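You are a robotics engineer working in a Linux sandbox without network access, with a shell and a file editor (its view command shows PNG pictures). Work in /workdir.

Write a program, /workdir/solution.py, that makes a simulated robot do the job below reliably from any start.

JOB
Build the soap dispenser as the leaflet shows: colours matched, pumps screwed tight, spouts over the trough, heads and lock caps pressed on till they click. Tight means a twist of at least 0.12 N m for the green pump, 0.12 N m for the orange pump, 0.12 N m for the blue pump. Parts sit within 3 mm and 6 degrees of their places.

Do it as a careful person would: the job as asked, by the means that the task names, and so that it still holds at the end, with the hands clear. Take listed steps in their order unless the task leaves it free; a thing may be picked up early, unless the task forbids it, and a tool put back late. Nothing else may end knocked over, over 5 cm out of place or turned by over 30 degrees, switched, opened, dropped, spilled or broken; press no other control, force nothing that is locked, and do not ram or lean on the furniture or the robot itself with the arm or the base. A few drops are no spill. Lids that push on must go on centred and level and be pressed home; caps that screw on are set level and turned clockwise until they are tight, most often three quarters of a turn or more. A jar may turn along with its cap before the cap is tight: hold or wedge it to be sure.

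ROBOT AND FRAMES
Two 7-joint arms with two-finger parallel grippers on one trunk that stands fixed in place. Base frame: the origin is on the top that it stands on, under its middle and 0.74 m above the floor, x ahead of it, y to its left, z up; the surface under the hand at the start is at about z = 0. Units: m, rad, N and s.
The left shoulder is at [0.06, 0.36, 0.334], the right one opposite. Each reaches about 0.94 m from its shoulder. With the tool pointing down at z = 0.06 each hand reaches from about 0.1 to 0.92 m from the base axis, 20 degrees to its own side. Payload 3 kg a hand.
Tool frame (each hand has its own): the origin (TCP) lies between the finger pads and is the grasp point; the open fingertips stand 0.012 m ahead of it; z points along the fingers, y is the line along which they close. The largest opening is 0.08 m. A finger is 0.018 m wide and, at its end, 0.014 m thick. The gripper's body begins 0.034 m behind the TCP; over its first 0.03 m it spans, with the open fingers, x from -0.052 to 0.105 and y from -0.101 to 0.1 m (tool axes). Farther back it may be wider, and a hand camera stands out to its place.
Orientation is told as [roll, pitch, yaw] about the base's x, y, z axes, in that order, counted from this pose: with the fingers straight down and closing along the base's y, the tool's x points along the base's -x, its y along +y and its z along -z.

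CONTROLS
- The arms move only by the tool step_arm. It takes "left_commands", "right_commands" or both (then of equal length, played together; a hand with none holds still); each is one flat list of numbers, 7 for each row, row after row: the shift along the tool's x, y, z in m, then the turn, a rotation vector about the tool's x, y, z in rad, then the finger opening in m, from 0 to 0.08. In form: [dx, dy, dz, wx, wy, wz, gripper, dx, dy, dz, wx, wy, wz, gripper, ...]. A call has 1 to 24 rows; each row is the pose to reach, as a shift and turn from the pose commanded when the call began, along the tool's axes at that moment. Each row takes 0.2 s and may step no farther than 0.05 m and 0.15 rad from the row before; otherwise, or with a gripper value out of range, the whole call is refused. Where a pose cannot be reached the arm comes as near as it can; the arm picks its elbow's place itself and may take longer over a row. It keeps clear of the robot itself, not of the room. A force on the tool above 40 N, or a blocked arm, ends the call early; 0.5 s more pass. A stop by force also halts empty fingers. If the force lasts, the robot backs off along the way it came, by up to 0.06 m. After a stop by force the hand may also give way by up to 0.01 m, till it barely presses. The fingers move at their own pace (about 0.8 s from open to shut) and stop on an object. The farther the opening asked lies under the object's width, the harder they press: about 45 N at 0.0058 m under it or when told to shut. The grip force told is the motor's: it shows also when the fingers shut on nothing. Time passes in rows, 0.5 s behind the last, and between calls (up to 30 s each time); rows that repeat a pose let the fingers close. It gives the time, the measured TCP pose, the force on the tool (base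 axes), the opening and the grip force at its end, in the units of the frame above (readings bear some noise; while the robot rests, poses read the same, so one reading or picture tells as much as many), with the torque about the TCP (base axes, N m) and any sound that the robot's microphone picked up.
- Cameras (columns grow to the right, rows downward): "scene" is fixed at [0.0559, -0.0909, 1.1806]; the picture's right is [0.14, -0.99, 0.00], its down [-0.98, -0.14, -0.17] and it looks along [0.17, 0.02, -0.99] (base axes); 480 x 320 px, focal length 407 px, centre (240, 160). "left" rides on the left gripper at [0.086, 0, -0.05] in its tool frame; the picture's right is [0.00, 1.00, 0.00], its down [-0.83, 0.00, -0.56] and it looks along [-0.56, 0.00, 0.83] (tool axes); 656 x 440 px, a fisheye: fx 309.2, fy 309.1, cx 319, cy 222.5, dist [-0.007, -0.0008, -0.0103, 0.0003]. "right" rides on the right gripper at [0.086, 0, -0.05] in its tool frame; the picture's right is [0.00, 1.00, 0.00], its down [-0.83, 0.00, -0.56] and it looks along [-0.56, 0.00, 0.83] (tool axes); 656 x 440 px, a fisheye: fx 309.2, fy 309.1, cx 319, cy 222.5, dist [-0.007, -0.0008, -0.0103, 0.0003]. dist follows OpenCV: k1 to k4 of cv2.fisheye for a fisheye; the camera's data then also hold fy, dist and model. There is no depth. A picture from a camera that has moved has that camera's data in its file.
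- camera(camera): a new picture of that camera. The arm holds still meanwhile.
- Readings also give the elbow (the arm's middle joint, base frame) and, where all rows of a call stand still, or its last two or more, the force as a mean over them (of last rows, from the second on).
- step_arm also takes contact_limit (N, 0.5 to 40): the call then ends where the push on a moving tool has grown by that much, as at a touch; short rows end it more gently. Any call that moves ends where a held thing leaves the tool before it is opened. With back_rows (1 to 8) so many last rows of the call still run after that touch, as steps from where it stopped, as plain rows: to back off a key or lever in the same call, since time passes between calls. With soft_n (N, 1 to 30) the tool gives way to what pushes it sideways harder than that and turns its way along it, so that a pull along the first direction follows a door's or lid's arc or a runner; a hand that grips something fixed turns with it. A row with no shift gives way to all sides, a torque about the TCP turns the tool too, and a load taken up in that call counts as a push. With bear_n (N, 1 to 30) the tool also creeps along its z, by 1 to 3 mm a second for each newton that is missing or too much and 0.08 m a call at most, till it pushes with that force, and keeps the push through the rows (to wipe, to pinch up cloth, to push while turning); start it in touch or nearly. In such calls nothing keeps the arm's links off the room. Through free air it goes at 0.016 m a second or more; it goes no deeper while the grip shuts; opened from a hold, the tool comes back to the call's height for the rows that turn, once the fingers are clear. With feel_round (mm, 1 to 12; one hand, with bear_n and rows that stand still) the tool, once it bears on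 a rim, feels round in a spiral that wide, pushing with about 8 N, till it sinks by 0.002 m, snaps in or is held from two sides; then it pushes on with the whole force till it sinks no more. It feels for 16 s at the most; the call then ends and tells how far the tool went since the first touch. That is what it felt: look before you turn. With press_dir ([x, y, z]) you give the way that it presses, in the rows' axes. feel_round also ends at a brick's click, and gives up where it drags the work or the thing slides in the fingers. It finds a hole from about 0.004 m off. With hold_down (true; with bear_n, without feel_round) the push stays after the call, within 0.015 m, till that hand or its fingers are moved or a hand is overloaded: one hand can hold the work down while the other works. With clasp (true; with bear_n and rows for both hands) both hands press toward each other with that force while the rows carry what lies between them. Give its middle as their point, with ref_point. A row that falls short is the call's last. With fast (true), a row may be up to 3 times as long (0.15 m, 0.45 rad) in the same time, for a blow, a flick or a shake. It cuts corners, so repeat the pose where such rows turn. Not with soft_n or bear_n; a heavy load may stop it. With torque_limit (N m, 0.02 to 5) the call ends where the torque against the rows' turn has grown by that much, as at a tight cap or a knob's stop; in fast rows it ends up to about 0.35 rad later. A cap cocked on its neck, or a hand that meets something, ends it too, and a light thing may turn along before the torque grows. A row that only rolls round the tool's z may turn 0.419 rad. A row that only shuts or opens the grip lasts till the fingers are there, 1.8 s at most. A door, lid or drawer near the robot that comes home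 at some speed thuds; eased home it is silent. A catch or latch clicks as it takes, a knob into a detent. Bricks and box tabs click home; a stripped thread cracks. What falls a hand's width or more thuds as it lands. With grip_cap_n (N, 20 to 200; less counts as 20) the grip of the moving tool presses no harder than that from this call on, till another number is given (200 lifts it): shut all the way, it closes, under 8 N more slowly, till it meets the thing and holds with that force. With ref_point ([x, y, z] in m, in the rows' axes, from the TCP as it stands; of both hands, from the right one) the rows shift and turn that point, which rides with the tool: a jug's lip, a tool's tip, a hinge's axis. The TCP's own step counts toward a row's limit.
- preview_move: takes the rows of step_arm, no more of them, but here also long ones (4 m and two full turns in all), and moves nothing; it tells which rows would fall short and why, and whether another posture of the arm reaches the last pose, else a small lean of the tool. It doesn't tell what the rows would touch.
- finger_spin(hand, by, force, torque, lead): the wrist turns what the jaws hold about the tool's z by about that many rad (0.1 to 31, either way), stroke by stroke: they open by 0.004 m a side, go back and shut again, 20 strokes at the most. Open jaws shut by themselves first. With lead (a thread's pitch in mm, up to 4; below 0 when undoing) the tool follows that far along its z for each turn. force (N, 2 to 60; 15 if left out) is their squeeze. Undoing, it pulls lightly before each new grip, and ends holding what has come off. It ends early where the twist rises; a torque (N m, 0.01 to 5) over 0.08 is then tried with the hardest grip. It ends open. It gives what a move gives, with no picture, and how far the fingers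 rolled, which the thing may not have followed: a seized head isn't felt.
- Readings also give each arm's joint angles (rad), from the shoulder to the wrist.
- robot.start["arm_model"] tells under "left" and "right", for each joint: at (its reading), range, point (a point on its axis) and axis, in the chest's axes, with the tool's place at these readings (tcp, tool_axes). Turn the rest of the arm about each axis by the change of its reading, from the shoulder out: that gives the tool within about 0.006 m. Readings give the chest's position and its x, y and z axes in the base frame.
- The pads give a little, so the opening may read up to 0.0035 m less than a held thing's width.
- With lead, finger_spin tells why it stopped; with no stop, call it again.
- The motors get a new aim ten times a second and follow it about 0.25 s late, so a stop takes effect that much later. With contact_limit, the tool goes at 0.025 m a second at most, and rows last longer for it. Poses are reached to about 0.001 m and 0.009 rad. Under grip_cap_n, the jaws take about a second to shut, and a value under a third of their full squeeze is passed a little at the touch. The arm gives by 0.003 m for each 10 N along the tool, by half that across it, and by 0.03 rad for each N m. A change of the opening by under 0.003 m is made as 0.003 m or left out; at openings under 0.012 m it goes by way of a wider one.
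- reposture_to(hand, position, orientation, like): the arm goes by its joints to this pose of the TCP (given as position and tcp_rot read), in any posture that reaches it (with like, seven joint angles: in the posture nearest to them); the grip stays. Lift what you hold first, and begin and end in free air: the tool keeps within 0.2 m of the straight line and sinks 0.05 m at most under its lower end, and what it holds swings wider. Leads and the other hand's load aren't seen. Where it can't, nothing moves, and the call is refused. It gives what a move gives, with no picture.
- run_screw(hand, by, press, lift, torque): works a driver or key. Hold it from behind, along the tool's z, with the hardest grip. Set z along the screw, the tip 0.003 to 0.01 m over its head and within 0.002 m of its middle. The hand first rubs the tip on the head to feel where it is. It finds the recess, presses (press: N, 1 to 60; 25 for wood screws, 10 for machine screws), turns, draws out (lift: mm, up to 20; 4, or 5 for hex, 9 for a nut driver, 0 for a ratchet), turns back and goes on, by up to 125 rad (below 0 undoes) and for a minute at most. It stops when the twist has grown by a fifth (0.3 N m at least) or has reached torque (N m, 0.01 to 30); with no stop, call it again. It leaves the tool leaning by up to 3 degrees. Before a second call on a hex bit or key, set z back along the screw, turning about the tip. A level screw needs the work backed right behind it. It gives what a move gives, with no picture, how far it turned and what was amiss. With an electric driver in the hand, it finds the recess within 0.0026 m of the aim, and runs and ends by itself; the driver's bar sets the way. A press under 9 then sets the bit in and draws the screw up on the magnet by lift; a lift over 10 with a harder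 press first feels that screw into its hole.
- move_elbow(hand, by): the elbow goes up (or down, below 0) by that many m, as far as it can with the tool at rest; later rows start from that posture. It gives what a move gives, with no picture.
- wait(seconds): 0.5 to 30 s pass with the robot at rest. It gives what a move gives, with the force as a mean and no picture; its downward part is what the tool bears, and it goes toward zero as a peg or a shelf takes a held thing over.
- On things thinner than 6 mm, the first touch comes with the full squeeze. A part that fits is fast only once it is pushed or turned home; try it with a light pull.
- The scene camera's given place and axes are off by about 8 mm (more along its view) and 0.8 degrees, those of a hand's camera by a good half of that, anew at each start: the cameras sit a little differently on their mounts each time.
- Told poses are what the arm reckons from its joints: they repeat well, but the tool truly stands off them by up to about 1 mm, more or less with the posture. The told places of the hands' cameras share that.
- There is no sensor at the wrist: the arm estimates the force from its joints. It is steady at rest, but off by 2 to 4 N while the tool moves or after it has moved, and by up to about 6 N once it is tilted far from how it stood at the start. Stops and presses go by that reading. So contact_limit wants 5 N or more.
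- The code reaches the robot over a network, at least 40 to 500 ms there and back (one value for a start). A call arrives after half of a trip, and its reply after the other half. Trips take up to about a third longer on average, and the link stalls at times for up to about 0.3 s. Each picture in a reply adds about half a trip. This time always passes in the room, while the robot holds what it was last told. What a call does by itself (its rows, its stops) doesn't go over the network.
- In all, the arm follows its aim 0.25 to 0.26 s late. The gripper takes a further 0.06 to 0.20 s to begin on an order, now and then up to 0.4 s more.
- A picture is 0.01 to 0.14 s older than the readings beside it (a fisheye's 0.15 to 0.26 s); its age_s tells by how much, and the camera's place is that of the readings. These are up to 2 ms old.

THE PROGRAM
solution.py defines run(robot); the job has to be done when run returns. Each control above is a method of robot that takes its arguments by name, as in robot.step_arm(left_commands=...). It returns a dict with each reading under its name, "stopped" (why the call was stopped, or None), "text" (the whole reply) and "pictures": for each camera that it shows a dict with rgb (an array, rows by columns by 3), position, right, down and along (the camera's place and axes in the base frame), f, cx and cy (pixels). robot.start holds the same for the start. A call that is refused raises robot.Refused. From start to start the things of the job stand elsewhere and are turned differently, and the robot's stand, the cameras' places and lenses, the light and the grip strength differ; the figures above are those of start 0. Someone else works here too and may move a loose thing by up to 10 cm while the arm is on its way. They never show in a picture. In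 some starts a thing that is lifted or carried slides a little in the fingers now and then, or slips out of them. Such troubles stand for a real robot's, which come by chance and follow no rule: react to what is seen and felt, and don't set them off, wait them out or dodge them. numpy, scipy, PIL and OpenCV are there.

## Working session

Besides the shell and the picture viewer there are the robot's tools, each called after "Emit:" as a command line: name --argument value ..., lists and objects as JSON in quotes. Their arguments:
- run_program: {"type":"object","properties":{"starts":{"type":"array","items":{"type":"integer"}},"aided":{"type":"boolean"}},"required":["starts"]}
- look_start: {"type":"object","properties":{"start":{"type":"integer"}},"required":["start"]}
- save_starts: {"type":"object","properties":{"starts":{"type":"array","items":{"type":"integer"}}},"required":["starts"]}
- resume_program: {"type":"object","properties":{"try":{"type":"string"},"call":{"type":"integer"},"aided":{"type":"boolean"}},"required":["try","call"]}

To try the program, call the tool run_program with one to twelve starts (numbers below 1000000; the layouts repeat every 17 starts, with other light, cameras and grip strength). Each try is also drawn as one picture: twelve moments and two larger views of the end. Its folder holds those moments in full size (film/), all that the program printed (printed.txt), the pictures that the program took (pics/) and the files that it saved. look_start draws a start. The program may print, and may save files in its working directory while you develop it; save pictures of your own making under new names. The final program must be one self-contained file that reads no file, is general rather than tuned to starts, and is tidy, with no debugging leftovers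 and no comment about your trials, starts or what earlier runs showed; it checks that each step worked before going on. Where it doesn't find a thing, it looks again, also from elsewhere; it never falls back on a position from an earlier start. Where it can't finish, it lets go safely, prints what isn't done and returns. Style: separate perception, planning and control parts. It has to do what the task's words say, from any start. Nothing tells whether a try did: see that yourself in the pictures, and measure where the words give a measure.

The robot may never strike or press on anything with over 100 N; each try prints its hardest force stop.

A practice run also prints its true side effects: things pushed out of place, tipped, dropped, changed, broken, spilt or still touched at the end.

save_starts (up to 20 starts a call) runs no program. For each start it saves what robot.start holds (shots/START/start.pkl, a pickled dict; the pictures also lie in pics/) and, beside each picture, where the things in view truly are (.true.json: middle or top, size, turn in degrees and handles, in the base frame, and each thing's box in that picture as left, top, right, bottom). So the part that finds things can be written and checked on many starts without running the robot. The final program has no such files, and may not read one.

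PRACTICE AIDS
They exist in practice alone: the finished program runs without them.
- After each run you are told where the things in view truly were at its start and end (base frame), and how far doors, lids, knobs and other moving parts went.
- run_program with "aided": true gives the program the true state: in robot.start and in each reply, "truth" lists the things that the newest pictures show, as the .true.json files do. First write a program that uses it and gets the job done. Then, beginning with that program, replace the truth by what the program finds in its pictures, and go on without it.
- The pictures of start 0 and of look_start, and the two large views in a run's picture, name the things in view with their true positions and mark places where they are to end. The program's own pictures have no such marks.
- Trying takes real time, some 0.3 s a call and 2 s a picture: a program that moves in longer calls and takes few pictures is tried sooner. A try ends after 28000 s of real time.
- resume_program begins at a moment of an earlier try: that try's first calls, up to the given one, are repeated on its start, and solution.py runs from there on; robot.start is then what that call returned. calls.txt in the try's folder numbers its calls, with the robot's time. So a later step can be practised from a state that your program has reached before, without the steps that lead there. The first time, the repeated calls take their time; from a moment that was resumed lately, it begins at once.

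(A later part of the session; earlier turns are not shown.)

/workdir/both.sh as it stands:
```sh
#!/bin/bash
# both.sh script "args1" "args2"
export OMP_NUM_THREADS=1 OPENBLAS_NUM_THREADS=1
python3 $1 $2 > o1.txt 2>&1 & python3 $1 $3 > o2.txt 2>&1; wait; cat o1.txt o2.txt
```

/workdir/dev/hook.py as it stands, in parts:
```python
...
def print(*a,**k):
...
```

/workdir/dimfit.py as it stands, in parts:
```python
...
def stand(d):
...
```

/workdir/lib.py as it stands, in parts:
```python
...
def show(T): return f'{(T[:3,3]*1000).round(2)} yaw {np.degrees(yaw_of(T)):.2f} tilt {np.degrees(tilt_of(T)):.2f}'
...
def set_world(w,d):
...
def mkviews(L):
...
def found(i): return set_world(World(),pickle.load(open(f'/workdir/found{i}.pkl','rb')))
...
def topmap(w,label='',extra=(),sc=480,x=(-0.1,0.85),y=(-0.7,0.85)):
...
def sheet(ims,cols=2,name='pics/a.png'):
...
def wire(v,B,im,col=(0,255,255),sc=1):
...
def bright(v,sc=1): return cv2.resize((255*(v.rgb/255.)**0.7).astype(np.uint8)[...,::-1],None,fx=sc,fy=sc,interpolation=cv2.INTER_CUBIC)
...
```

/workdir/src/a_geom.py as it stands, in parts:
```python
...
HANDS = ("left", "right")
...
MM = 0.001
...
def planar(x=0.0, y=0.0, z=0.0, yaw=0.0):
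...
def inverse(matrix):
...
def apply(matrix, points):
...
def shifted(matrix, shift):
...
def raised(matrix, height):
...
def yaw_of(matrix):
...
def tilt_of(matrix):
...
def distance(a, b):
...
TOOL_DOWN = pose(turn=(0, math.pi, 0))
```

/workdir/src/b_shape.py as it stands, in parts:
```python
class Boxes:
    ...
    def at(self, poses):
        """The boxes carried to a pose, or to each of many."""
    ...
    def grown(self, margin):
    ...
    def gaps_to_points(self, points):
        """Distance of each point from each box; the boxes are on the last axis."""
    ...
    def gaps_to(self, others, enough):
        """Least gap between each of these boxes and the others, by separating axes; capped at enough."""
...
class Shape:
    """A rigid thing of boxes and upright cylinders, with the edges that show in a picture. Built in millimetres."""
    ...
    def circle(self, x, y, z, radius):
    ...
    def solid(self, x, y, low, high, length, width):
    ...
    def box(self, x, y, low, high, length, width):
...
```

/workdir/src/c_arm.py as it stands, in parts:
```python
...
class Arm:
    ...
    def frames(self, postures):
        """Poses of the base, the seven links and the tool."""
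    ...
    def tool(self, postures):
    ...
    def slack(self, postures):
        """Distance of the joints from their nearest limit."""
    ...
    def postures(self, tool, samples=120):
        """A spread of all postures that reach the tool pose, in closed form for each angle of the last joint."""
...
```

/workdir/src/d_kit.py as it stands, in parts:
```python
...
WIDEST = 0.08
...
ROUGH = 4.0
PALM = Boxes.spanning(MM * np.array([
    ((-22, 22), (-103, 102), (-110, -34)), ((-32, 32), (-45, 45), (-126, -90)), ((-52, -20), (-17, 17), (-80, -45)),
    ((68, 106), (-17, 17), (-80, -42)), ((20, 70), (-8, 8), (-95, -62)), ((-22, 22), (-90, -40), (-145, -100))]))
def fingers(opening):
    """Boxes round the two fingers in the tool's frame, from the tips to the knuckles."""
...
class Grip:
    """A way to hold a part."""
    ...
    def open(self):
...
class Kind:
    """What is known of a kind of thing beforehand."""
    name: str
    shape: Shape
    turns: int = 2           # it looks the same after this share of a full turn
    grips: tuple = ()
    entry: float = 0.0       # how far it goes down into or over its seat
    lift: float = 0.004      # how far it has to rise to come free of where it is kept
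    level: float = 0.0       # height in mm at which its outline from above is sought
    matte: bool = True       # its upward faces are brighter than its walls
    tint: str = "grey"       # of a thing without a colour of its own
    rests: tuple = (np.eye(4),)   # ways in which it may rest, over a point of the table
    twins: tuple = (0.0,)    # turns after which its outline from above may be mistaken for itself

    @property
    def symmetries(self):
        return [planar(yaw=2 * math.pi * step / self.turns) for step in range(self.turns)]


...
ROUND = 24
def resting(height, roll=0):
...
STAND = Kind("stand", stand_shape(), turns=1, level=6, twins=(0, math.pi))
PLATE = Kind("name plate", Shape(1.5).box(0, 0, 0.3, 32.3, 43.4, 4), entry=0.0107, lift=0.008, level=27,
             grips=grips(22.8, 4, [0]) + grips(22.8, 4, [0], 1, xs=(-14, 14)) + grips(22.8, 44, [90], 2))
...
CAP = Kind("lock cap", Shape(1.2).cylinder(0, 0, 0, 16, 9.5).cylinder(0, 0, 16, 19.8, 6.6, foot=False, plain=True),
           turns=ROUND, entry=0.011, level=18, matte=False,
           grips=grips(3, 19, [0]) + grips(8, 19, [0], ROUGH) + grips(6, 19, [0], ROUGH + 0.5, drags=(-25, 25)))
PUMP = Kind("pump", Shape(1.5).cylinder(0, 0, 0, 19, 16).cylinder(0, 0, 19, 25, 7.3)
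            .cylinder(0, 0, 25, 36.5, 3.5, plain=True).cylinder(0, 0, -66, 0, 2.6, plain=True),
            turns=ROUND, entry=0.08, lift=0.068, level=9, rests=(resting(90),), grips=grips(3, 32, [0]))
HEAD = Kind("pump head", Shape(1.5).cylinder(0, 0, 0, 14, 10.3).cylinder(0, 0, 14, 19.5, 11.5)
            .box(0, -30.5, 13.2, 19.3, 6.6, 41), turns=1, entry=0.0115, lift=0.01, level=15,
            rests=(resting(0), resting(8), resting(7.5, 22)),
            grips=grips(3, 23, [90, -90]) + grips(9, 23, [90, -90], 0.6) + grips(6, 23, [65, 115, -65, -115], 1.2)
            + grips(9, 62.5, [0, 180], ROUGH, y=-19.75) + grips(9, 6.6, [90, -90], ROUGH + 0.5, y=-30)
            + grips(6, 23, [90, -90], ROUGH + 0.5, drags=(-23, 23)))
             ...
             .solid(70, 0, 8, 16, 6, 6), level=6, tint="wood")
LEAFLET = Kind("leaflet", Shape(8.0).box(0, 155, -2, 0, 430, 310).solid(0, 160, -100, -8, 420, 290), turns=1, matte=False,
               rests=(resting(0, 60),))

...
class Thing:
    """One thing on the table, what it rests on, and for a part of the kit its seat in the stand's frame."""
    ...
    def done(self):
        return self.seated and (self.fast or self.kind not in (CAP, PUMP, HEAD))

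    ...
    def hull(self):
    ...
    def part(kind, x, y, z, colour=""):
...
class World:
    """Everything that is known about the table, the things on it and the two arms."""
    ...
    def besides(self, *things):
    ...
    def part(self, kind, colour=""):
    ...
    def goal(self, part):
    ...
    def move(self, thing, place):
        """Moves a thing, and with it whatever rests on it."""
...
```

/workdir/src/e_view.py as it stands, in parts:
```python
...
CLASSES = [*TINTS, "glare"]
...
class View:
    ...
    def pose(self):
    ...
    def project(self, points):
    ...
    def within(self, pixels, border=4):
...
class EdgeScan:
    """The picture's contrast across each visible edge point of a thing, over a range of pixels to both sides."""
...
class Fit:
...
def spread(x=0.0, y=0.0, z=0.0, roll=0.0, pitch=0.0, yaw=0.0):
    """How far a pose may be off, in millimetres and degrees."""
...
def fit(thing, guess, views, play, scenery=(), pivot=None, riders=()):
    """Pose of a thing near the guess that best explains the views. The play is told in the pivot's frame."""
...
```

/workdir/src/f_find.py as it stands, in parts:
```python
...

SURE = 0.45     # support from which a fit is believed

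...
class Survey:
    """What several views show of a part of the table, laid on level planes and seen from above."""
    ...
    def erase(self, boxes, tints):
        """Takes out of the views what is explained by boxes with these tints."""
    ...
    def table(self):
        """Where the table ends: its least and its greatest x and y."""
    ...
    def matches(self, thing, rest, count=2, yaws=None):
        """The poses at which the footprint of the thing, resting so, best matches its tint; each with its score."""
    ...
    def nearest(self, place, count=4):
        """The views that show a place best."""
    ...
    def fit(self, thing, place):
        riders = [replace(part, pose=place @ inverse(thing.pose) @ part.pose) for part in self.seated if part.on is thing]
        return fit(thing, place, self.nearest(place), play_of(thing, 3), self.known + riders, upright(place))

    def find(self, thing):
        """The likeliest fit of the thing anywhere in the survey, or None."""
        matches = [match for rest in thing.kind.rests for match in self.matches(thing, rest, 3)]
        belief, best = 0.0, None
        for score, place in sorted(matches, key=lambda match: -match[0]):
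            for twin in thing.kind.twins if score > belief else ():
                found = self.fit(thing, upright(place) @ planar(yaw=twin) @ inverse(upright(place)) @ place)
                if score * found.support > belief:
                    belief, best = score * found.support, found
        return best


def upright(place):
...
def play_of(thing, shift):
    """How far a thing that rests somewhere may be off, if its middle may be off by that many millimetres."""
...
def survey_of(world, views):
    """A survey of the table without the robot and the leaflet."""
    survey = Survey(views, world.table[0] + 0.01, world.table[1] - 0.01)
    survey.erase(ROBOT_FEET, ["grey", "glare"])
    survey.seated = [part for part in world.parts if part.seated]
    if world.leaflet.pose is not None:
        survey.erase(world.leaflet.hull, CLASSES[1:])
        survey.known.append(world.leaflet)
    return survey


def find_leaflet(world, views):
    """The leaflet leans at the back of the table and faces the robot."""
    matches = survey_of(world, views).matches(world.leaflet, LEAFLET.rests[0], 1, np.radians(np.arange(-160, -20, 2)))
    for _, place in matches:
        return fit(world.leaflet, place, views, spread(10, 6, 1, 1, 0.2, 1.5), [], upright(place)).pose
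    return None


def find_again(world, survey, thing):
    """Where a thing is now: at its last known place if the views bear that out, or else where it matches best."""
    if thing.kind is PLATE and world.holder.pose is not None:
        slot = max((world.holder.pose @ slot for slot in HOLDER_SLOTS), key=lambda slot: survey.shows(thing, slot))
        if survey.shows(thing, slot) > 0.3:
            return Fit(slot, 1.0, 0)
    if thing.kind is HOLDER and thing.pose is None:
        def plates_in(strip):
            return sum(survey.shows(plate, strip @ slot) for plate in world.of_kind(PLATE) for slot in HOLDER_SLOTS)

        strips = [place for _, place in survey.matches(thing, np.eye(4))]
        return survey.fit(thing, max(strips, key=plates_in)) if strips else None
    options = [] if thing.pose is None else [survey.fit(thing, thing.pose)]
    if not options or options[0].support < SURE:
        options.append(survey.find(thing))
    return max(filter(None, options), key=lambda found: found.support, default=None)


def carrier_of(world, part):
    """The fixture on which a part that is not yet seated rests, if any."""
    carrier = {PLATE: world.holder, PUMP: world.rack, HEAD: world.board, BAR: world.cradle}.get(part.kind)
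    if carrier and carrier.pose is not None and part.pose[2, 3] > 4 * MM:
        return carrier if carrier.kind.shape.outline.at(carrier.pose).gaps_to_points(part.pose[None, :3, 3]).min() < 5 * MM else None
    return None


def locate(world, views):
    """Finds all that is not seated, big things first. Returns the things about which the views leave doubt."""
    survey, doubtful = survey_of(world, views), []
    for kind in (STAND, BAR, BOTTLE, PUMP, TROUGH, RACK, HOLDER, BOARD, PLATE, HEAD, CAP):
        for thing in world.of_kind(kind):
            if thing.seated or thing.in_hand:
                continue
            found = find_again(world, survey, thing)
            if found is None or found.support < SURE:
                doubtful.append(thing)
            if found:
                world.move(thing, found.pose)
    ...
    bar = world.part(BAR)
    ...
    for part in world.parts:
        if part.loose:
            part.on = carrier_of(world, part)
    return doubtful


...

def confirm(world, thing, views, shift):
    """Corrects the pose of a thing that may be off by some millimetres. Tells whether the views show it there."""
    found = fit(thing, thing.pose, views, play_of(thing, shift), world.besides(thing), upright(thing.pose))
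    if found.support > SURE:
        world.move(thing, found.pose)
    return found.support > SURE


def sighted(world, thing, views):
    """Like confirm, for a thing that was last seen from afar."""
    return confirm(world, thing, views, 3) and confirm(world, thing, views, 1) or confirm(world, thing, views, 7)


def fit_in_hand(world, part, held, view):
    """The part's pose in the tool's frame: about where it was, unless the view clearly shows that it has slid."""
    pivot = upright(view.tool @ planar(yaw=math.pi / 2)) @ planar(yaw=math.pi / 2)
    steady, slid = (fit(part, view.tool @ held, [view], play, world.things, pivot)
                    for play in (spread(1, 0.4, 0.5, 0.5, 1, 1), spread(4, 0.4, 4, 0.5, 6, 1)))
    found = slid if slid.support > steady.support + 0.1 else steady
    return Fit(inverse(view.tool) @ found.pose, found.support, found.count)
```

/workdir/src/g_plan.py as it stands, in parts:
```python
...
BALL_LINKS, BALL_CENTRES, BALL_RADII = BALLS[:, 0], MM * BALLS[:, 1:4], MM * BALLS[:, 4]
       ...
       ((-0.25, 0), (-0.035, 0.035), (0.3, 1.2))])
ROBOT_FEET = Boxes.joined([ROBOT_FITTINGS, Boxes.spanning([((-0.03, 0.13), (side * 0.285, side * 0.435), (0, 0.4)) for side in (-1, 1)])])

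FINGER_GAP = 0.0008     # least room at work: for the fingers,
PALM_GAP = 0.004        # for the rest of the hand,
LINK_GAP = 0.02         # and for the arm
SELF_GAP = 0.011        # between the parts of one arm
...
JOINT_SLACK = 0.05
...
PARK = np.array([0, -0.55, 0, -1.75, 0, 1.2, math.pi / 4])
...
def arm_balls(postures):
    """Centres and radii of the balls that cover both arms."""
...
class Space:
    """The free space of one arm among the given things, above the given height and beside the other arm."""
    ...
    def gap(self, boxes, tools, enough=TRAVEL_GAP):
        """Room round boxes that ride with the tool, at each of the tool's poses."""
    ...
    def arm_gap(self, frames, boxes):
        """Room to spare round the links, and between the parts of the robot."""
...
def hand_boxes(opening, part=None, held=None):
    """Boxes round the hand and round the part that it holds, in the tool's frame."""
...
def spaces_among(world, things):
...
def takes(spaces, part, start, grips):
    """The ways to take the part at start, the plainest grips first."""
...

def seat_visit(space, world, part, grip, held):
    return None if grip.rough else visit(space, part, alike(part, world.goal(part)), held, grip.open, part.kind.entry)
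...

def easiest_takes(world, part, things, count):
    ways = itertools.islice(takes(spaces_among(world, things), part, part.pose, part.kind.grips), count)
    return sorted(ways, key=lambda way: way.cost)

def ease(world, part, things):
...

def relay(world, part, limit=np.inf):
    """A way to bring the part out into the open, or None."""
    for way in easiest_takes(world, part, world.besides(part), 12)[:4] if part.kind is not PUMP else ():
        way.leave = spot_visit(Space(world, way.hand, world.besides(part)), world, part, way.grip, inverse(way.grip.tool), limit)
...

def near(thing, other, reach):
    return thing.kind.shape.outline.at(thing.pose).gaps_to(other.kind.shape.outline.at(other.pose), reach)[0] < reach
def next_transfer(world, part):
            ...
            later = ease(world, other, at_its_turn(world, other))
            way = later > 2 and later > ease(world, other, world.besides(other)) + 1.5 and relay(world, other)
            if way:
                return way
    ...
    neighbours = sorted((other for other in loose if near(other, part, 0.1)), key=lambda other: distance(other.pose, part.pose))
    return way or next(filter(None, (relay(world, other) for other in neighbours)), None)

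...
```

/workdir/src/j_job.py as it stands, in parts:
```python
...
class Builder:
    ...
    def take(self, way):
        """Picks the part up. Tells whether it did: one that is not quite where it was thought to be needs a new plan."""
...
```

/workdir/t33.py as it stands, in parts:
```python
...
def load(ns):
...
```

View /workdir/pics/a.png

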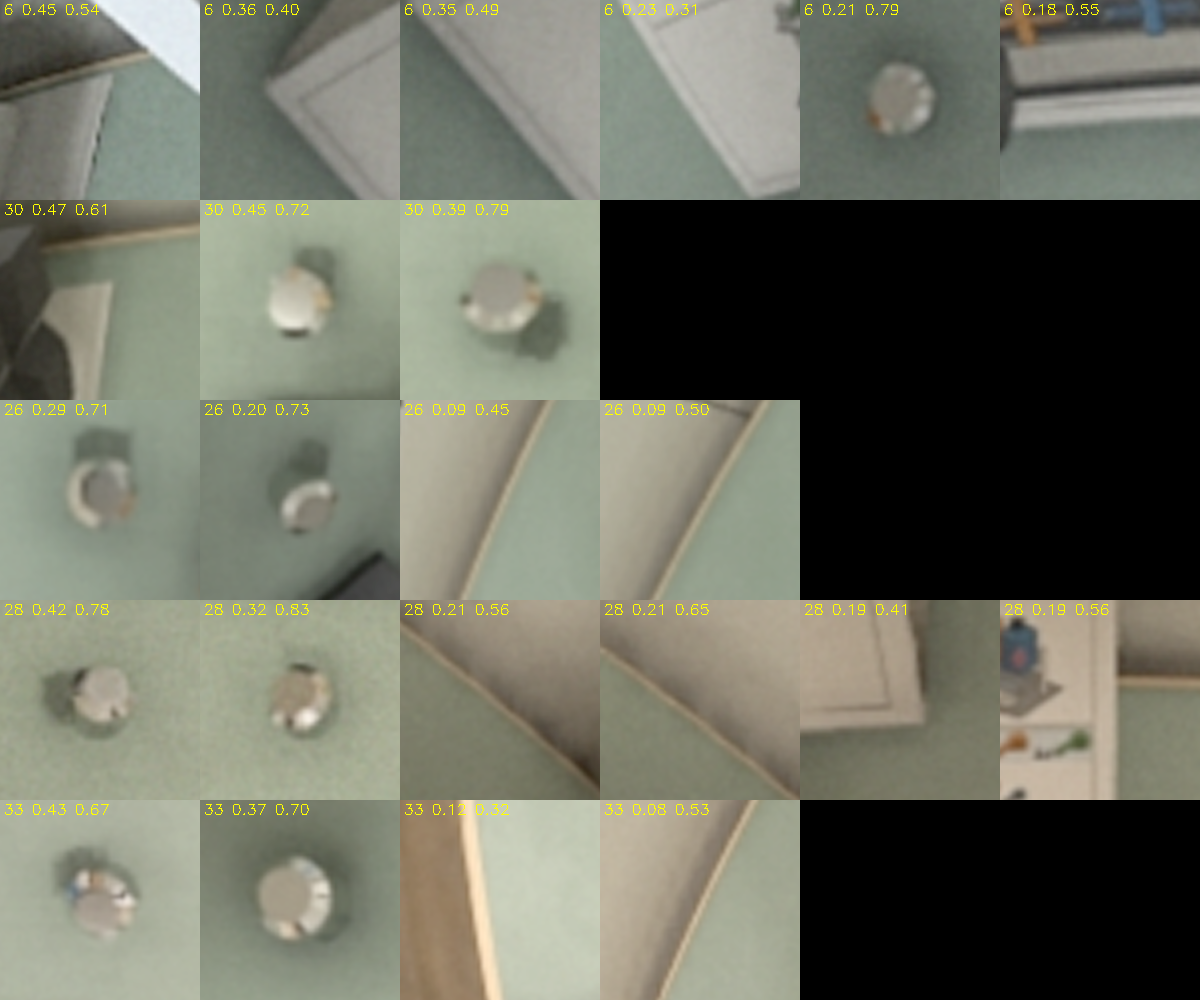

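```bash
cd /workdir; cat > t36.py <<'E'
from lib import *
ims=[]
for run in ('runs/022_start6','runs/022_start31','runs/022_start30'):
    d=pickle.load(open(f'{run}/locate1.pkl','rb')); V=mkviews(d['views']); w=set_world(World(),d['after'])
    P=w.leaflet.pose; print(show(P)); 
    f=fit(w.leaflet,P,V,spread(20,10,1,1,0.2,3),[],upright(P)); print('   ',show(f.pose),f.support)
    v=min(V,key=lambda v:np.linalg.norm(v.project(apply(P,[(0,0.1,0)]))[0]-v.centre))
    im=wire(v,w.leaflet.hull[:1],bright(v)); wire(v,LEAFLET.shape.hull[:1].at(f.pose),im,(255,0,255)); ims.append(cv2.resize(im,None,fx=.8,fy=.8))
d=pickle.load(open(f'runs/022_start6/locate1.pkl','rb')); V=mkviews(d['views']); p=np.array([0.116,0.469,0.01])
for v in sorted([v for v in V if v.within(v.project(p[None]))[0]],key=lambda v:np.linalg.norm(v.pose[:3,3]-p))[:6]:
    im=bright(v); im[v.clear<0.5]//=2; wire(v,ROBOT_FEET[[1,8]],im); cv2.circle(im,tuple(v.project(p[None])[0].astype(int)),14,(0,0,255)); ims.append(cv2.resize(im,None,fx=.8,fy=.8))
sheet(ims,3)
E
python t36.py
```

```text
[559.96 387.4    1.49] yaw -91.71 tilt 60.47
    [549.34 389.24  -0.63] yaw -90.08 tilt 62.29 0.7168800544201945
[531.61 121.46  -1.31] yaw -92.59 tilt 60.42
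    [523.33 126.13  -2.99] yaw -94.20 tilt 62.29 0.6748970820741298
[522.35 123.83   3.44] yaw -90.51 tilt 61.54
    [526.57 113.85   1.29] yaw -90.57 tilt 63.53 0.6710307899382423
```

View /workdir/pics/a.png

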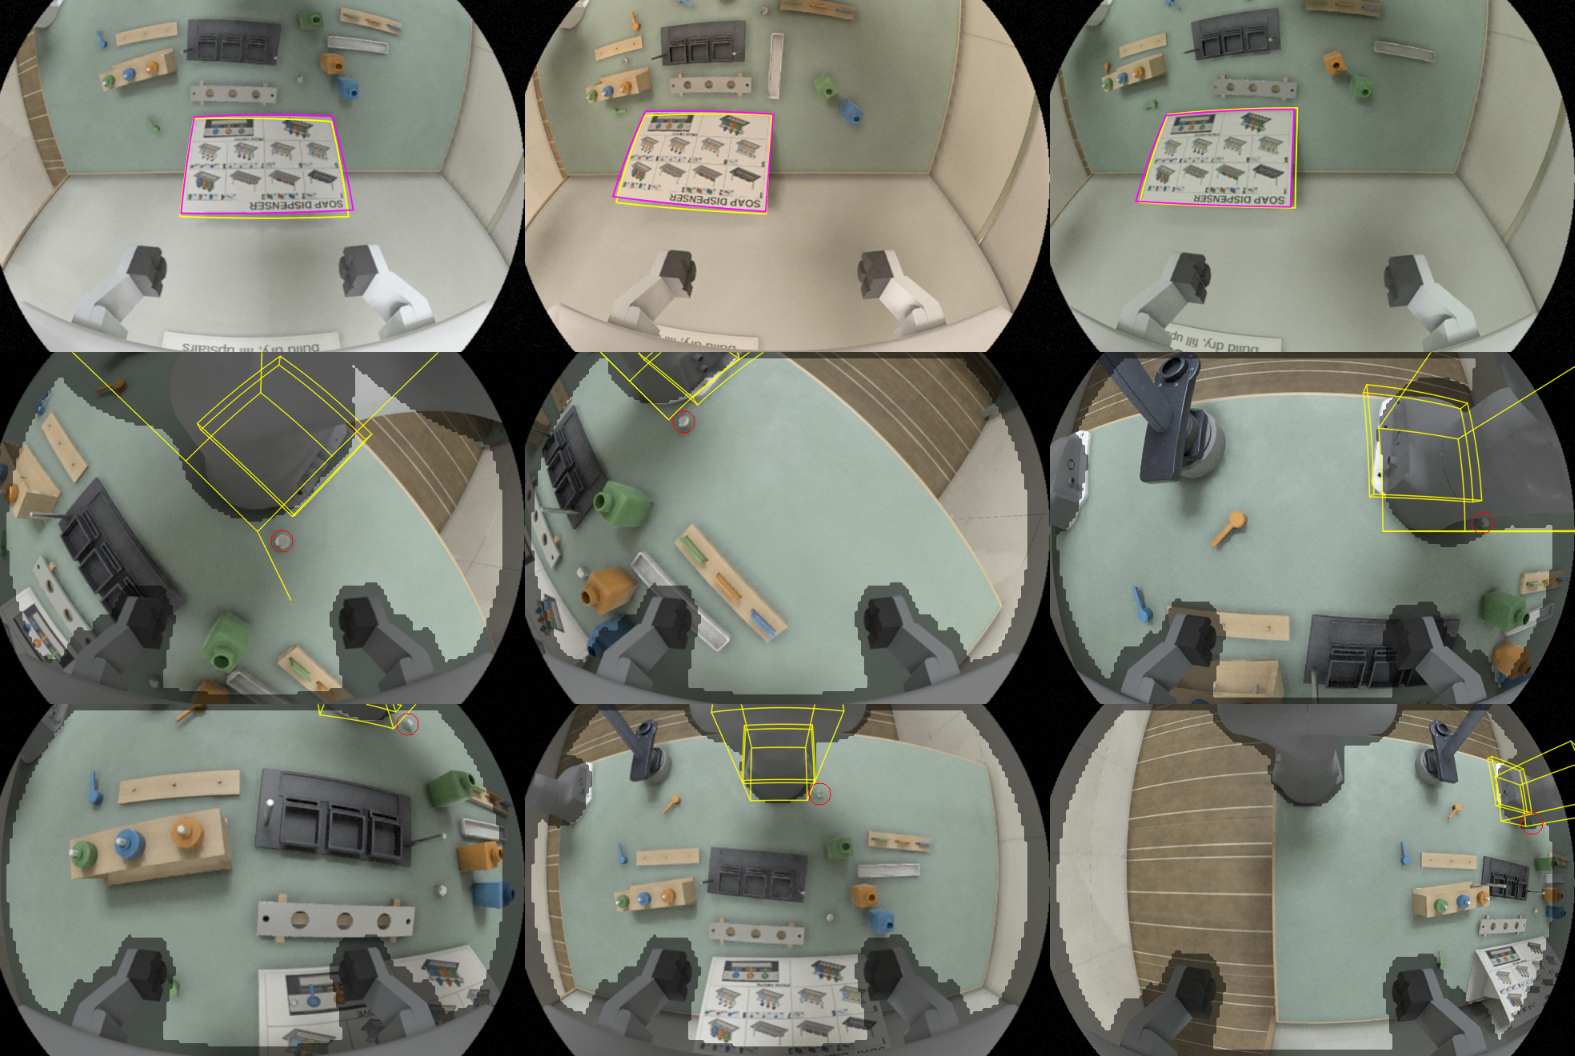

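```bash
cd /workdir; cat > t37.py <<'E'
from lib import *
for run in sorted(glob.glob('runs/02[26]*/locate1.pkl'))[::2]:
    d=pickle.load(open(run,'rb')); V=mkviews(d['views']); w=set_world(World(),d['after'])
    P=w.leaflet.pose
    for k in range(4): f=fit(w.leaflet,P,V,spread(10,10,3,2,0.2,2) if k<2 else spread(2,2,2,1,0.2,1),[],upright(P)); P=f.pose
    print(run,show(P),round(f.support,2),w.table.round(2).ravel())
E
python t37.py
```

```text
runs/022_start26/locate1.pkl [531.83 193.21  -1.27] yaw -91.74 tilt 64.15 0.54 [-0.08 -0.55  0.75  1.05]
runs/022_start28/locate1.pkl [ 521.08 -170.04   -4.51] yaw -89.48 tilt 61.61 0.75 [-0.08 -0.83  0.75  0.73]
runs/022_start30/locate1.pkl [528.82 115.61  -6.14] yaw -89.82 tilt 62.01 0.68 [-0.08 -0.64  0.75  0.94]
runs/022_start32/locate1.pkl [534.33 -44.93  -4.45] yaw -88.19 tilt 61.97 0.61 [-0.09 -0.94  0.75  0.64]
runs/022_start6/locate1.pkl [549.59 389.42  -1.21] yaw -90.14 tilt 62.66 0.72 [-0.08 -0.44  0.76  1.05]
runs/026_start5/locate1.pkl [527.34 -51.38  -4.99] yaw -90.22 tilt 62.05 0.67 [-0.09 -0.84  0.75  0.74]
```

```bash
cd /workdir; cat > t37.py <<'E'
from lib import *
D=[]
for run in sorted(glob.glob('runs/02[26]*/locate1.pkl'))[2::2]:
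    d=pickle.load(open(run,'rb')); V=mkviews(d['views']); w=set_world(World(),d['after'])
    P=w.leaflet.pose
    for k in range(3): f=fit(w.leaflet,P,V,spread(10,10,3,2,0.2,2) if k<2 else spread(2,2,2,1,0.2,1),[],upright(P)); P=f.pose
    D.append((V[::2],upright(P)))
def score(x):
    W,H,t,th=x; K=replace(LEAFLET,shape=Shape(8.0).box(0,H/2,-th,0,W,H)); T=Thing(K); s=[]
    for V,P in D:
        G=planar(*P[:2,3],0,yaw_of(P))@resting(0,t); s.append(fit(T,G,V,spread(2,2,0.01,0.01,0.01,0.5),[],upright(G)).support)
    return np.mean(s)
x=np.array([430,306,62,2.]); best=score(x)
for step in ((4,4,1,2),(2,2,.5,1)):
    for i in range(4):
        for sg in (1,-1):
            while True:
                y=x.copy(); y[i]+=sg*step[i]; s=score(y)
                if s>best+.002: best,x=s,y
                else: break
    print(x,best,flush=True)
E
time python t37.py
```

```text
[422. 306.  62.   2.] 0.7367817307248752
[420. 306.  62.   1.] 0.8028905894377436
real	0m9.681s
user	0m17.072s
sys	0m0.187s
```

```bash
cd /workdir; cat t26.py t21.py; python - <<'E'
from lib import *
sheet([topmap(found(i),str(i)) for i in (2,3)],2)
E
```

```text
from lib import *
i,k=int(sys.argv[1]),int(sys.argv[2]); rng=np.random.default_rng(0)
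w=found(i); p=w.parts[k]
if i==2:
    for q in w.parts[:k]: q.pose=w.goal(q); q.on=w.stand
S={h:Space(w,h,w.besides(p)) for h in HANDS}; out=[]
for n in range(30000):
    tilt=math.radians(rng.uniform(-55,55)); tips=rng.uniform(2,9); off=rng.uniform(-5,5)
    if p.kind is CAP: yaw=rng.uniform(0,360); drag=rng.uniform(-27,27); y=0; width=19; op=min(80,29+2*abs(drag))
    else: yaw=rng.choice([0,180])+rng.uniform(-8,8); drag=rng.uniform(-5,5); y=-19.75; width=62.5; op=80
    h=tips*MM+0.012*math.cos(tilt)+0.009*abs(math.sin(tilt))
    T=p.pose@planar(0,y*MM,h,math.radians(yaw))@planar(off*MM)@TOOL_DOWN@pose(turn=(0,tilt,0))@planar(y=drag*MM)
    a=S['left'].gap(PALM,[T],0.02)[0]
    if a<0.002: continue
    b=S['left'].gap(fingers(op*MM),[T],0.01)[0]
    if b<0.0008: continue
    for hand,s in S.items():
        Q=s.arm.postures(T); Q=Q[s.arm.slack(Q)>JOINT_SLACK][::3]
        if len(Q): g=s.arm_gap(s.arm.frames(Q),hand_boxes(op*MM)).max(); out.append((round(min(a-0.004,g)*1000,1),hand,*np.round([a*1000,g*1000,np.degrees(tilt),yaw,tips,off,drag],1).tolist()))
    if len(out)>5000: break
print(n,'score hand palm arm tilt yaw tips off drag')
for o in sorted(out,reverse=True)[:10]: print(o)
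from lib import *
for i in map(int,sys.argv[1:]):
    w=found(i); out=[]; t=time.time()
    if i in (6,13):
        for c,P in zip(w.of_kind(CAP),[P for k,c,P in Ls[i] if k=='lock cap']): c.pose=P
    for p in w.parts:
        for k in range(4):
            T=next_transfer(w,p)
            nm=lambda p:p.kind.name.split()[-1][:4]
            if not T: out.append(nm(p)+':NONE'); break
            out.append((nm(p) if T.seats else 'RELAY-'+nm(T.part))+f":{T.hand[0]}{T.grip.cost:.1f}+{T.take.cost:.1f}+{T.leave.cost:.1f}"*bool(T.cost>2.5 or not T.seats))
            T.part.pose=T.leave.place; T.part.on=None
            if T.seats: break
        p.pose=w.goal(p); p.on=w.stand
    print(i,' '.join(out),round(time.time()-t),flush=True)
```

View /workdir/pics/a.png

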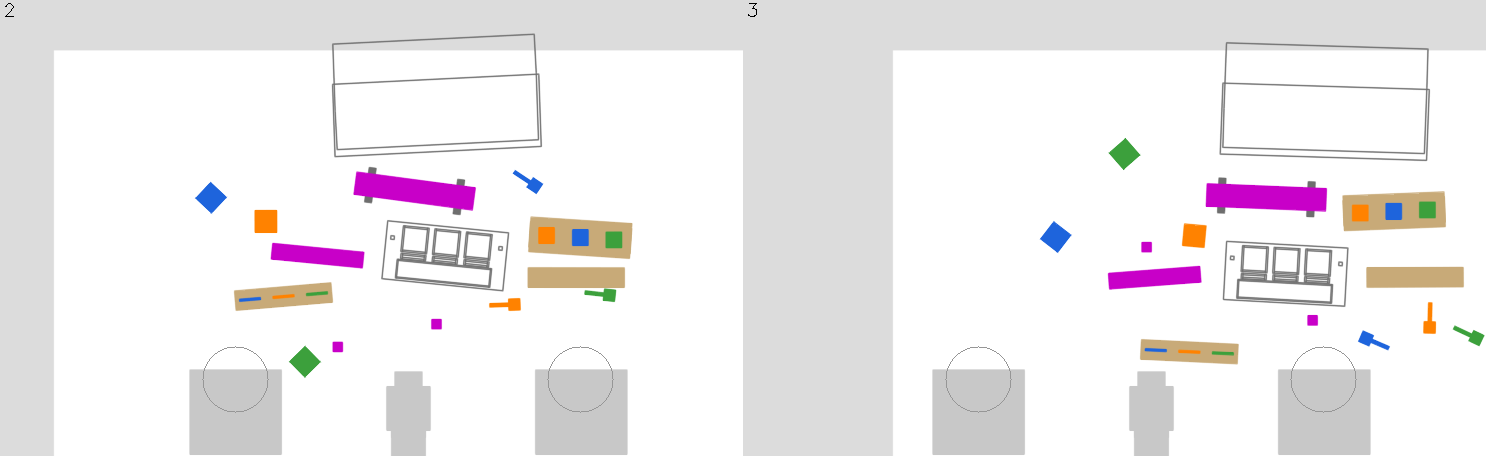

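```bash
cd /workdir; python - <<'E'
def sub(f,a,b,n=1):
    s=open(f).read(); assert s.count(a)>=1,(f,a); open(f,'w').write(s.replace(a,b))
sub('src/d_kit.py','Shape(8.0).box(0, 155, -2, 0, 430, 310).solid(0, 160, -100, -8, 420, 290)','Shape(8.0).box(0, 153, -1, 0, 420, 306).solid(0, 158, -100, -8, 410, 286)')
sub('src/d_kit.py','resting(0, 60)','resting(0, 62)')
sub('src/d_kit.py','''    matte: bool = True ''','''    sure: float = 0.45       # support from which its fit is believed
    matte: bool = True ''')
sub('src/d_kit.py','level=18, matte=False','level=18, sure=0.6, matte=False')
sub('src/g_plan.py','(side * 0.285, side * 0.435), (0, 0.4))','(side * 0.285, side * 0.435), (0, 0.1))')
sub('src/g_plan.py','PALM_GAP = 0.004 ','PALM_GAP = 0.0025')
f='src/f_find.py'
sub(f,'SURE = 0.45     # support from which a fit is believed','LIKELY = 0.38   # support from which a thing counts as being where it was thought to be')
sub(f,'''        riders = [replace(part, pose=place @ inverse(thing.pose) @ part.pose) for part in self.seated if part.on is thing]
        return fit(thing, place, self.nearest(place), play_of(thing, 3), self.known + riders, upright(place))''',
'''        riders = self.seated if thing.kind is STAND else ()
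        return fit(thing, place, self.nearest(place), play_of(thing, 3), self.known, upright(place), riders)''')
sub(f,'self.matches(thing, rest, 3)]','self.matches(thing, rest, 5)]')
sub(f,'''            for twin in thing.kind.twins if score > belief else ():''','''            for twin in thing.kind.twins if math.sqrt(score) > belief else ():''')
sub(f,'''                if score * found.support > belief:
                    belief, best = score * found.support, found''','''                if math.sqrt(score) * found.support ** 2 > belief:
                    belief, best = math.sqrt(score) * found.support ** 2, found''')
sub(f,'''    survey = Survey(views, world.table[0] + 0.01, world.table[1] - 0.01)''','''    survey = Survey(views, world.table[0] + 0.025, world.table[1] - 0.025)''')
sub(f,"    survey.seated = [part for part in world.parts if part.seated]\n","    survey.seated = world.seated\n")
sub(f,"survey.erase(world.leaflet.hull, CLASSES[1:])","survey.erase(world.leaflet.hull.grown(3 * MM), CLASSES[1:])")
sub(f,'''def find_leaflet(world, views):''','''def fit_leaflet(world, place, views):
    for shift in (10, 4):
        place = fit(world.leaflet, place, views, spread(shift, shift, 0.5, 0.3, 0.2, shift / 6), [], upright(place)).pose
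    return place


def find_leaflet(world, views):''')
sub(f,'''    for _, place in matches:
        return fit(world.leaflet, place, views, spread(10, 6, 1, 1, 0.2, 1.5), [], upright(place)).pose
    return None''','''    return fit_leaflet(world, matches[0][1], views) if matches else None''')
sub(f,"options[0].support < SURE","options[0].support < thing.kind.sure + 0.1")
sub(f,"found.support < SURE:\n                doubtful","found.support < kind.sure:\n                doubtful")
sub(f,'''    survey, doubtful = survey_of(world, views), []''','''    if world.leaflet.pose is not None:
        world.leaflet.pose = fit_leaflet(world, world.leaflet.pose, views)
    survey, doubtful = survey_of(world, views), []''')
sub(f,'''        if part.loose:
            part.on = carrier_of(world, part)
''','''        if part.loose:
            part.on = carrier_of(world, part)
''')
sub(f,'''    carrier = {PLATE''','''    if world.stand.pose is not None:
        off = inverse(world.goal(part)) @ part.pose
        if math.hypot(*off[:2, 3]) < 3 * MM and abs(off[2, 3] - part.kind.proud / 2) < part.kind.proud / 2 + 3 * MM:
            return world.stand
    carrier = {PLATE''')
sub(f,'"""The fixture on which a part that is not yet seated rests, if any."""','"""The fixture on which a part rests, if any."""')
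s=open(f).read(); s=s[:s.index('def confirm(')]+'''def confirm(world, thing, views, shift):
    """Corrects the pose of a thing that may be off by some millimetres. Tells whether the views show it there."""
    riders = world.seated if thing is world.stand else []
    found = fit(thing, thing.pose, views, play_of(thing, shift), world.besides(thing, *riders), upright(thing.pose), riders)
    there = found.support > LIKELY and distance(found.pose, thing.pose) < 10 * MM
    if there:
        world.move(thing, found.pose)
    return there


def sighted(world, thing, views):
    """Like confirm, for a thing that was last seen from afar."""
    return confirm(world, thing, views, 3) and confirm(world, thing, views, 1)


def fit_in_hand(world, part, held, view):
    """The part's pose in the tool's frame: about where it was, unless the view clearly shows that it has slid."""
    pivot = upright(view.tool @ planar(yaw=math.pi / 2)) @ planar(yaw=math.pi / 2)
    steady, slid = (fit(part, view.tool @ held, [view], play, world.things, pivot)
                    for play in (spread(0.5, 0.4, 0.4, 0.4, 0.6, 0.6), spread(4, 0.4, 4, 0.5, 6, 1)))
    scan = EdgeScan(part, steady.pose, view, world.things, 2)
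    moves = np.sum(scan.pull * (apply(slid.pose @ inverse(steady.pose), scan.points) - scan.points), 1)
    found = slid if slid.support > steady.support + 0.1 and np.sum(np.abs(moves) > 3) > 2 else steady
    return Fit(inverse(view.tool) @ found.pose, found.support, found.count)
'''
open(f,'w').write(s)
f='src/d_kit.py'
sub(f,'''    lift: float''','''    proud: float = 0.0       # how far it stands over its seat before it is pressed or screwed home
    lift: float''')
sub(f,"turns=ROUND, entry=0.011,","turns=ROUND, entry=0.0105, proud=0.002,")
sub(f,"entry=0.08, lift","entry=0.08, proud=0.0065, lift")
sub(f,"entry=0.0115, lift","entry=0.0115, proud=0.005, lift")
sub(f,"self.kind not in (CAP, PUMP, HEAD)","not self.kind.proud")
f='src/g_plan.py'
sub(f,'''def seat_visit(''','''def odd_grips(world, part):
    """For a part that is hemmed in: the roomiest of many grips that lie between the usual ones."""
    random, space = np.random.default_rng(0), Space(world, "left", world.besides(part))
    feet = arm_balls({hand: PARK for hand in HANDS})[np.tile(BALL_LINKS == 0, 2)]
    rated = []
    for grip in part.kind.grips:
        spare = min(abs(grip.drag) + 0.003, (WIDEST - grip.width - 0.008) / 2)
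        varied = [Grip(turn @ planar(yaw=yaw) @ shifted(grip.tool, (0, 0, rise)) @ pose((shift, 0, 0), (0, tilt, 0)),
                       grip.width, max(grip.cost, ROUGH), np.clip(grip.drag + drag, -spare, spare))
                  for turn in part.kind.symmetries * (96 // part.kind.turns)
                  for yaw, rise, shift, tilt, drag in [random.uniform(-1, 1, 5) * (0.13, 0.002, 0.003, 0.11, 0.005)]]
        tools = np.array([part.pose @ odd.tool @ planar(y=odd.drag) for odd in varied])
        to_feet = (PALM.at(tools).gaps_to_points(feet[:, :3]).min(-1) - feet[:, 3]).min(-1) - SELF_GAP
        rooms = np.minimum.reduce([to_feet, space.gap(PALM, tools) - PALM_GAP, 4 * (space.gap(fingers(grip.open), tools) - FINGER_GAP)])
        rated += [(rooms[index], varied[index]) for index in np.argsort(-rooms)[:4] if rooms[index] > 0]
    return [grip for _, grip in sorted(rated, key=lambda option: -option[0])[:60]]


def seat_visit(''')
sub(f,'''def easiest_takes(world, part, things, count):
    ways = itertools.islice(takes(spaces_among(world, things), part, part.pose, part.kind.grips), count)
''','''def easiest_takes(world, part, things, count, grips=None):
    ways = itertools.islice(takes(spaces_among(world, things), part, part.pose, grips or part.kind.grips), count)
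''')
sub(f,'''def relay(world, part, limit=np.inf):''','''def relay(world, part, limit=np.inf, grips=None):''')
sub(f,"easiest_takes(world, part, world.besides(part), 12)[:4]","easiest_takes(world, part, world.besides(part), 12, grips)[:4]")
E
sed -i 's/^FAKE//' lib.py; cat > t38.py <<'E'
from lib import *
i,k=int(sys.argv[1]),int(sys.argv[2]); w=found(i); p=w.parts[k]
if len(sys.argv)>3:
    for q in w.parts[:k]: q.pose=w.goal(q); q.on=w.stand
t=time.time(); G=odd_grips(w,p); print(i,p,len(G),time.time()-t)
for way in easiest_takes(w,p,w.besides(p),12,G):
    T=way.take.tools[0]; S=Space(w,way.hand,w.besides(p))
    print(way.hand,round(way.cost,1),'tilt',round(np.degrees(tilt_of(T@TOOL_DOWN))),'drag',round(way.grip.drag*1000),'palm',S.gap(PALM,[T])*1000, 'z',round(T[2,3]*1000))
print(time.time()-t)
E
./both.sh t38.py "2 13" "3 8";./both.sh t38.py "2 13 x" "3 9"
```

```text
2 green pump head 18 1.3498647212982178
1.4890687465667725
3 lock cap 3 0.47887301445007324
left 5.7 tilt 16 drag -24 palm [3.1839] z 22
right 7.3 tilt 16 drag -24 palm [3.1839] z 22
1.2635738849639893
2 green pump head 18 1.2282230854034424
1.368565559387207
3 lock cap 60 0.32123899459838867
right 4.1 tilt 22 drag 3 palm [25.] z 20
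right 4.1 tilt 19 drag -3 palm [21.436] z 20
right 4.1 tilt 3 drag 3 palm [25.] z 20
left 4.1 tilt 3 drag 3 palm [25.] z 20
left 4.2 tilt 0 drag -3 palm [23.7484] z 20
right 4.2 tilt 0 drag -3 palm [20.8926] z 20
left 4.2 tilt 5 drag 1 palm [25.] z 21
right 4.2 tilt 6 drag -3 palm [21.1702] z 20
left 4.2 tilt 6 drag -3 palm [25.] z 20
right 4.2 tilt 5 drag 1 palm [24.8569] z 21
left 4.2 tilt 19 drag -3 palm [21.436] z 20
left 4.2 tilt 22 drag 3 palm [25.] z 20
0.8466534614562988
```

```bash
cd /workdir; python t26.py 2 13; cat > t39.py <<'E'
from lib import *
w=found(2); p=w.parts[13]
for g in odd_grips(w,p):
    T=p.pose@g.tool@planar(y=g.drag); o=[]
    for h in HANDS:
        s=Space(w,h,w.besides(p)); Q=s.arm.postures(T); Q=Q[s.arm.slack(Q)>JOINT_SLACK]
        o.append((len(Q),round(1000*s.arm_gap(s.arm.frames(Q),hand_boxes(g.open)).max(),1) if len(Q) else None))
    print(round(g.width*1000),round(g.drag*1000),round(np.degrees(tilt_of(T@TOOL_DOWN))),(s.gap(PALM,[T])*1000).round(1),(PALM.gaps_to(p.kind.shape.hull.at(inverse(g.tool)),0.01).min()*1000).round(1),o)
E
python t39.py
```

```text
12917 score hand palm arm tilt yaw tips off drag
(np.float64(4.3), 'right', 9.0, 4.3, 19.9, 182.0, 8.7, 3.5, -1.6)
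(np.float64(4.0), 'right', 8.0, 4.3, 19.8, 184.2, 8.9, 4.2, -0.5)
(np.float64(4.0), 'right', 8.0, 4.0, 19.6, 185.6, 8.7, 4.1, 0.7)
(np.float64(3.5), 'right', 12.0, 3.5, 22.3, 174.1, 8.2, -2.9, -3.6)
(np.float64(3.4), 'right', 8.7, 3.4, 20.2, 183.0, 8.2, 3.5, -4.4)
(np.float64(3.4), 'right', 8.4, 3.4, 19.8, 186.1, 7.3, 3.4, -0.7)
(np.float64(3.3), 'right', 8.3, 3.3, 18.7, 185.0, 7.8, 4.7, -2.5)
(np.float64(3.2), 'right', 9.5, 3.2, 21.3, 176.7, 8.3, 0.3, 0.6)
(np.float64(3.1), 'right', 12.3, 3.1, 22.8, 176.7, 8.8, -4.3, 4.4)
(np.float64(3.0), 'right', 12.4, 3.0, 22.0, 174.2, 8.0, -2.8, -4.3)
62 -3 26 [14.5] 10.0 [(0, None), (36, np.float64(-17.5))]
62 2 29 [14.] 10.0 [(0, None), (38, np.float64(-16.1))]
62 1 27 [13.7] 10.0 [(0, None), (40, np.float64(-19.4))]
62 0 27 [13.7] 10.0 [(0, None), (36, np.float64(-15.8))]
62 -2 30 [13.] 10.0 [(0, None), (48, np.float64(-20.8))]
62 -3 30 [12.2] 10.0 [(0, None), (52, np.float64(-21.4))]
62 3 31 [10.7] 10.0 [(0, None), (56, np.float64(-23.1))]
62 3 30 [10.6] 10.0 [(0, None), (52, np.float64(-23.1))]
62 3 23 [12.9] 10.0 [(28, np.float64(-53.5)), (0, None)]
62 -3 24 [13.3] 10.0 [(34, np.float64(-52.9)), (0, None)]
62 -1 21 [10.4] 10.0 [(30, np.float64(-46.8)), (0, None)]
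62 0 21 [10.3] 10.0 [(33, np.float64(-45.9)), (0, None)]
62 2 18 [6.5] 10.0 [(28, np.float64(-40.0)), (0, None)]
62 -3 18 [6.5] 10.0 [(26, np.float64(-44.0)), (0, None)]
62 -2 18 [5.8] 10.0 [(30, np.float64(-38.0)), (0, None)]
62 -1 18 [5.6] 10.0 [(28, np.float64(-39.4)), (0, None)]
62 2 30 [24.6] 10.0 [(35, np.float64(-75.1)), (0, None)]
62 0 30 [22.3] 10.0 [(39, np.float64(-72.3)), (0, None)]
```

```bash
cd /workdir; python - <<'E'
f='src/g_plan.py'; s=open(f).read()
s=s[:s.index('def odd_grips')]+'''def varied(grip, turn, random):
    spare = min(abs(grip.drag) + 0.003, (WIDEST - grip.width - 0.008) / 2)
    yaw, rise, shift, tilt, drag = random.uniform(-1, 1, 5) * (0.13, 0.002, 0.004, 0.11, 0.005)
    tool = turn @ planar(yaw=yaw) @ raised(grip.tool, rise) @ pose((shift, 0, 0), (0, tilt, 0))
    return Grip(tool, grip.width, max(grip.cost, ROUGH), np.clip(grip.drag + drag, -spare, spare))


def odd_grips(world, part):
    """For a part that is hemmed in: the roomiest of many grips that lie between the usual ones."""
    random, spaces = np.random.default_rng(0), spaces_among(world, world.besides(part)).values()
    feet = arm_balls({hand: PARK for hand in HANDS})[np.tile(BALL_LINKS == 0, 2)]
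    space, fitting, rated = next(iter(spaces)), [], []
    for grip in part.kind.grips:
        odd = [varied(grip, turn, random) for turn in part.kind.symmetries * (240 // part.kind.turns)]
        tools = np.array([part.pose @ grip.tool @ planar(y=grip.drag) for grip in odd])
        rooms = np.minimum.reduce([(PALM.at(tools).gaps_to_points(feet[:, :3]).min(-1) - feet[:, 3]).min(-1) - SELF_GAP,
                                   space.gap(PALM, tools) - PALM_GAP, 4 * (space.gap(fingers(grip.open), tools) - FINGER_GAP)])
        fitting += [(rooms[index], odd[index], tools[index]) for index in np.flatnonzero(rooms > 0)[:40]]
    for index, space in itertools.product(random.permutation(len(fitting))[:400], spaces):
        room, grip, tool = fitting[index]
        postures = space.arm.postures(tool, 40)
        postures = postures[space.arm.slack(postures) > JOINT_SLACK]
        if len(postures):
            rated.append((min(room, space.arm_gap(space.arm.frames(postures), PALM).max()), grip))
    return [grip for room, grip in sorted(rated, key=lambda option: -option[0])[:30] if room > 0]


'''+s[s.index('def seat_visit('):]
s=s.replace('''    return way or next(filter(None, (relay(world, other) for other in neighbours)), None)''','''    return way or next(filter(None, (relay(world, other) for other in neighbours)), None) or hemmed_in(world, part)''')
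s=s.replace('''def near(thing''','''def hemmed_in(world, part):
    """A way to bring a part out into the open that none of the usual grips can take, or None."""
    odd = odd_grips(world, part)
    return relay(world, part, grips=odd) if odd else None


def near(thing''')
s=s.replace('''            way = later > 2 and later > ease(world, other, world.besides(other)) + 1.5 and relay(world, other)
''','''            now = ease(world, other, world.besides(other)) if later > 2 else later
            way = hemmed_in(world, other) if np.isinf(now) else later > now + 1.5 and relay(world, other)
''')
open(f,'w').write(s)
E
./both.sh t38.py "2 13" "3 8"; ./both.sh t21.py "2 0 1 4 5 6 7 8" "3 9 10 11 12 13 14 15 16"
```

```text
2 green pump head 6 3.5725204944610596
right 7.1 tilt 18 drag 2 palm [12.2978] z 26
right 7.2 tilt 18 drag -3 palm [11.842] z 25
right 7.2 tilt 18 drag -3 palm [11.5286] z 25
right 7.5 tilt 19 drag 3 palm [11.714] z 28
right 7.6 tilt 20 drag 0 palm [12.3123] z 27
4.173763036727905
3 lock cap 5 1.1821517944335938
left 5.6 tilt 15 drag -26 palm [4.8031] z 21
left 5.6 tilt 15 drag -26 palm [4.8031] z 21
left 5.7 tilt 15 drag -26 palm [3.1171] z 22
left 5.7 tilt 15 drag -26 palm [3.1171] z 22
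right 7.1 tilt 15 drag -26 palm [4.8031] z 21
right 7.1 tilt 15 drag -26 palm [4.8031] z 21
right 7.3 tilt 15 drag -26 palm [3.1171] z 22
right 7.3 tilt 15 drag -26 palm [3.1171] z 22
right 7.4 tilt 49 drag 23 palm [4.9704] z 26
2.458554267883301
2 RELAY-bar:l0.0+0.3+0.3 plat plat plat:l2.3+1.6+0.2 trou bott bott bott bar cap cap pump pump pump RELAY-head:r4.6+1.7+0.6 head head head 32
0 RELAY-bar:l0.0+0.1+0.3 plat plat plat trou bott bott bott bar cap cap pump pump pump head head head:r0.3+1.7+0.5 31
1 RELAY-bar:r0.0+0.2+0.3 RELAY-plat:l0.3+1.8+0.2 plat:l2.0+0.1+2.5 plat:l2.9+0.5+0.6 plat:l1.6+0.5+1.6 trou:l1.3+0.2+2.0 bott:l0.3+0.9+2.0 bott bott bar cap cap pump pump pump head:l1.5+2.1+1.3 head head 86
4 plat plat plat trou bott bott bott RELAY-bar:l4.0+0.2+0.3 bar cap cap pump pump pump head head head 18
5 plat plat plat:r2.3+0.5+1.1 trou bott bott bott bar cap cap pump pump pump head:r1.5+2.0+0.5 head:r1.5+1.2+0.2 head 24
6 RELAY-bar:l0.0+0.3+0.3 plat plat plat trou bott bott bott bar cap RELAY-cap:l5.7+1.0+0.1 cap pump pump pump head head:r1.8+0.5+0.2 head 21
7 RELAY-bar:l0.0+0.3+0.3 plat plat plat trou:l2.3+0.7+0.4 bott bott bott bar cap cap pump pump pump head head head 17
8 plat plat plat trou bott bott bott bar RELAY-cap:l5.1+0.4+0.2 cap cap pump pump pump head head head:l1.8+0.7+0.3 33
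3 RELAY-cap:l4.8+0.8+0.2 plat plat RELAY-plat:l2.6+0.3+0.4 plat trou bott bott bott bar cap cap pump pump pump head head RELAY-head:r5.2+1.1+0.4 head 62
9 RELAY-bar:r0.0+0.3+0.3 plat:l2.3+1.7+1.0 plat:l0.9+1.4+0.9 plat trou:l1.3+0.4+1.6 bott bott bott bar cap cap pump pump pump head head head 23
10 RELAY-bar:l0.0+0.3+0.3 plat plat plat trou bott bott bott bar cap cap pump pump pump head head head 53
11 RELAY-bar:l4.0+0.4+0.3 plat plat:r2.0+0.4+0.3 plat:r2.3+0.5+0.5 trou bott bott bott bar cap cap pump pump pump head head head 29
12 RELAY-bar:l0.0+0.1+0.3 plat plat:l2.9+0.6+0.4 plat:l0.6+1.8+0.4 trou bott bott bott bar RELAY-cap:r5.7+1.0+0.1 cap cap pump pump pump head head:r1.8+0.4+1.3 head 84
13 RELAY-bar:r4.0+0.3+0.3 plat:l2.3+1.6+1.1 plat:l0.0+1.9+0.8 plat:l2.6+0.7+0.7 trou bott bott bott bar cap cap pump pump pump RELAY-head:l4.0+0.1+0.3 head head head 26
14 RELAY-bar:r0.0+0.1+0.5 plat:l2.3+1.7+1.1 plat plat trou bott bott bott bar cap cap pump pump pump RELAY-head:l4.0+0.2+0.6 head head head 61
15 plat plat plat trou bott bott bott RELAY-bar:l4.0+0.3+0.4 bar cap cap pump pump pump head:r1.8+1.0+0.6 head head 27
16 RELAY-bar:r0.0+0.3+0.3 plat:l0.3+1.9+1.2 plat plat trou bott bott bott bar cap cap pump pump pump head head head 88
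```

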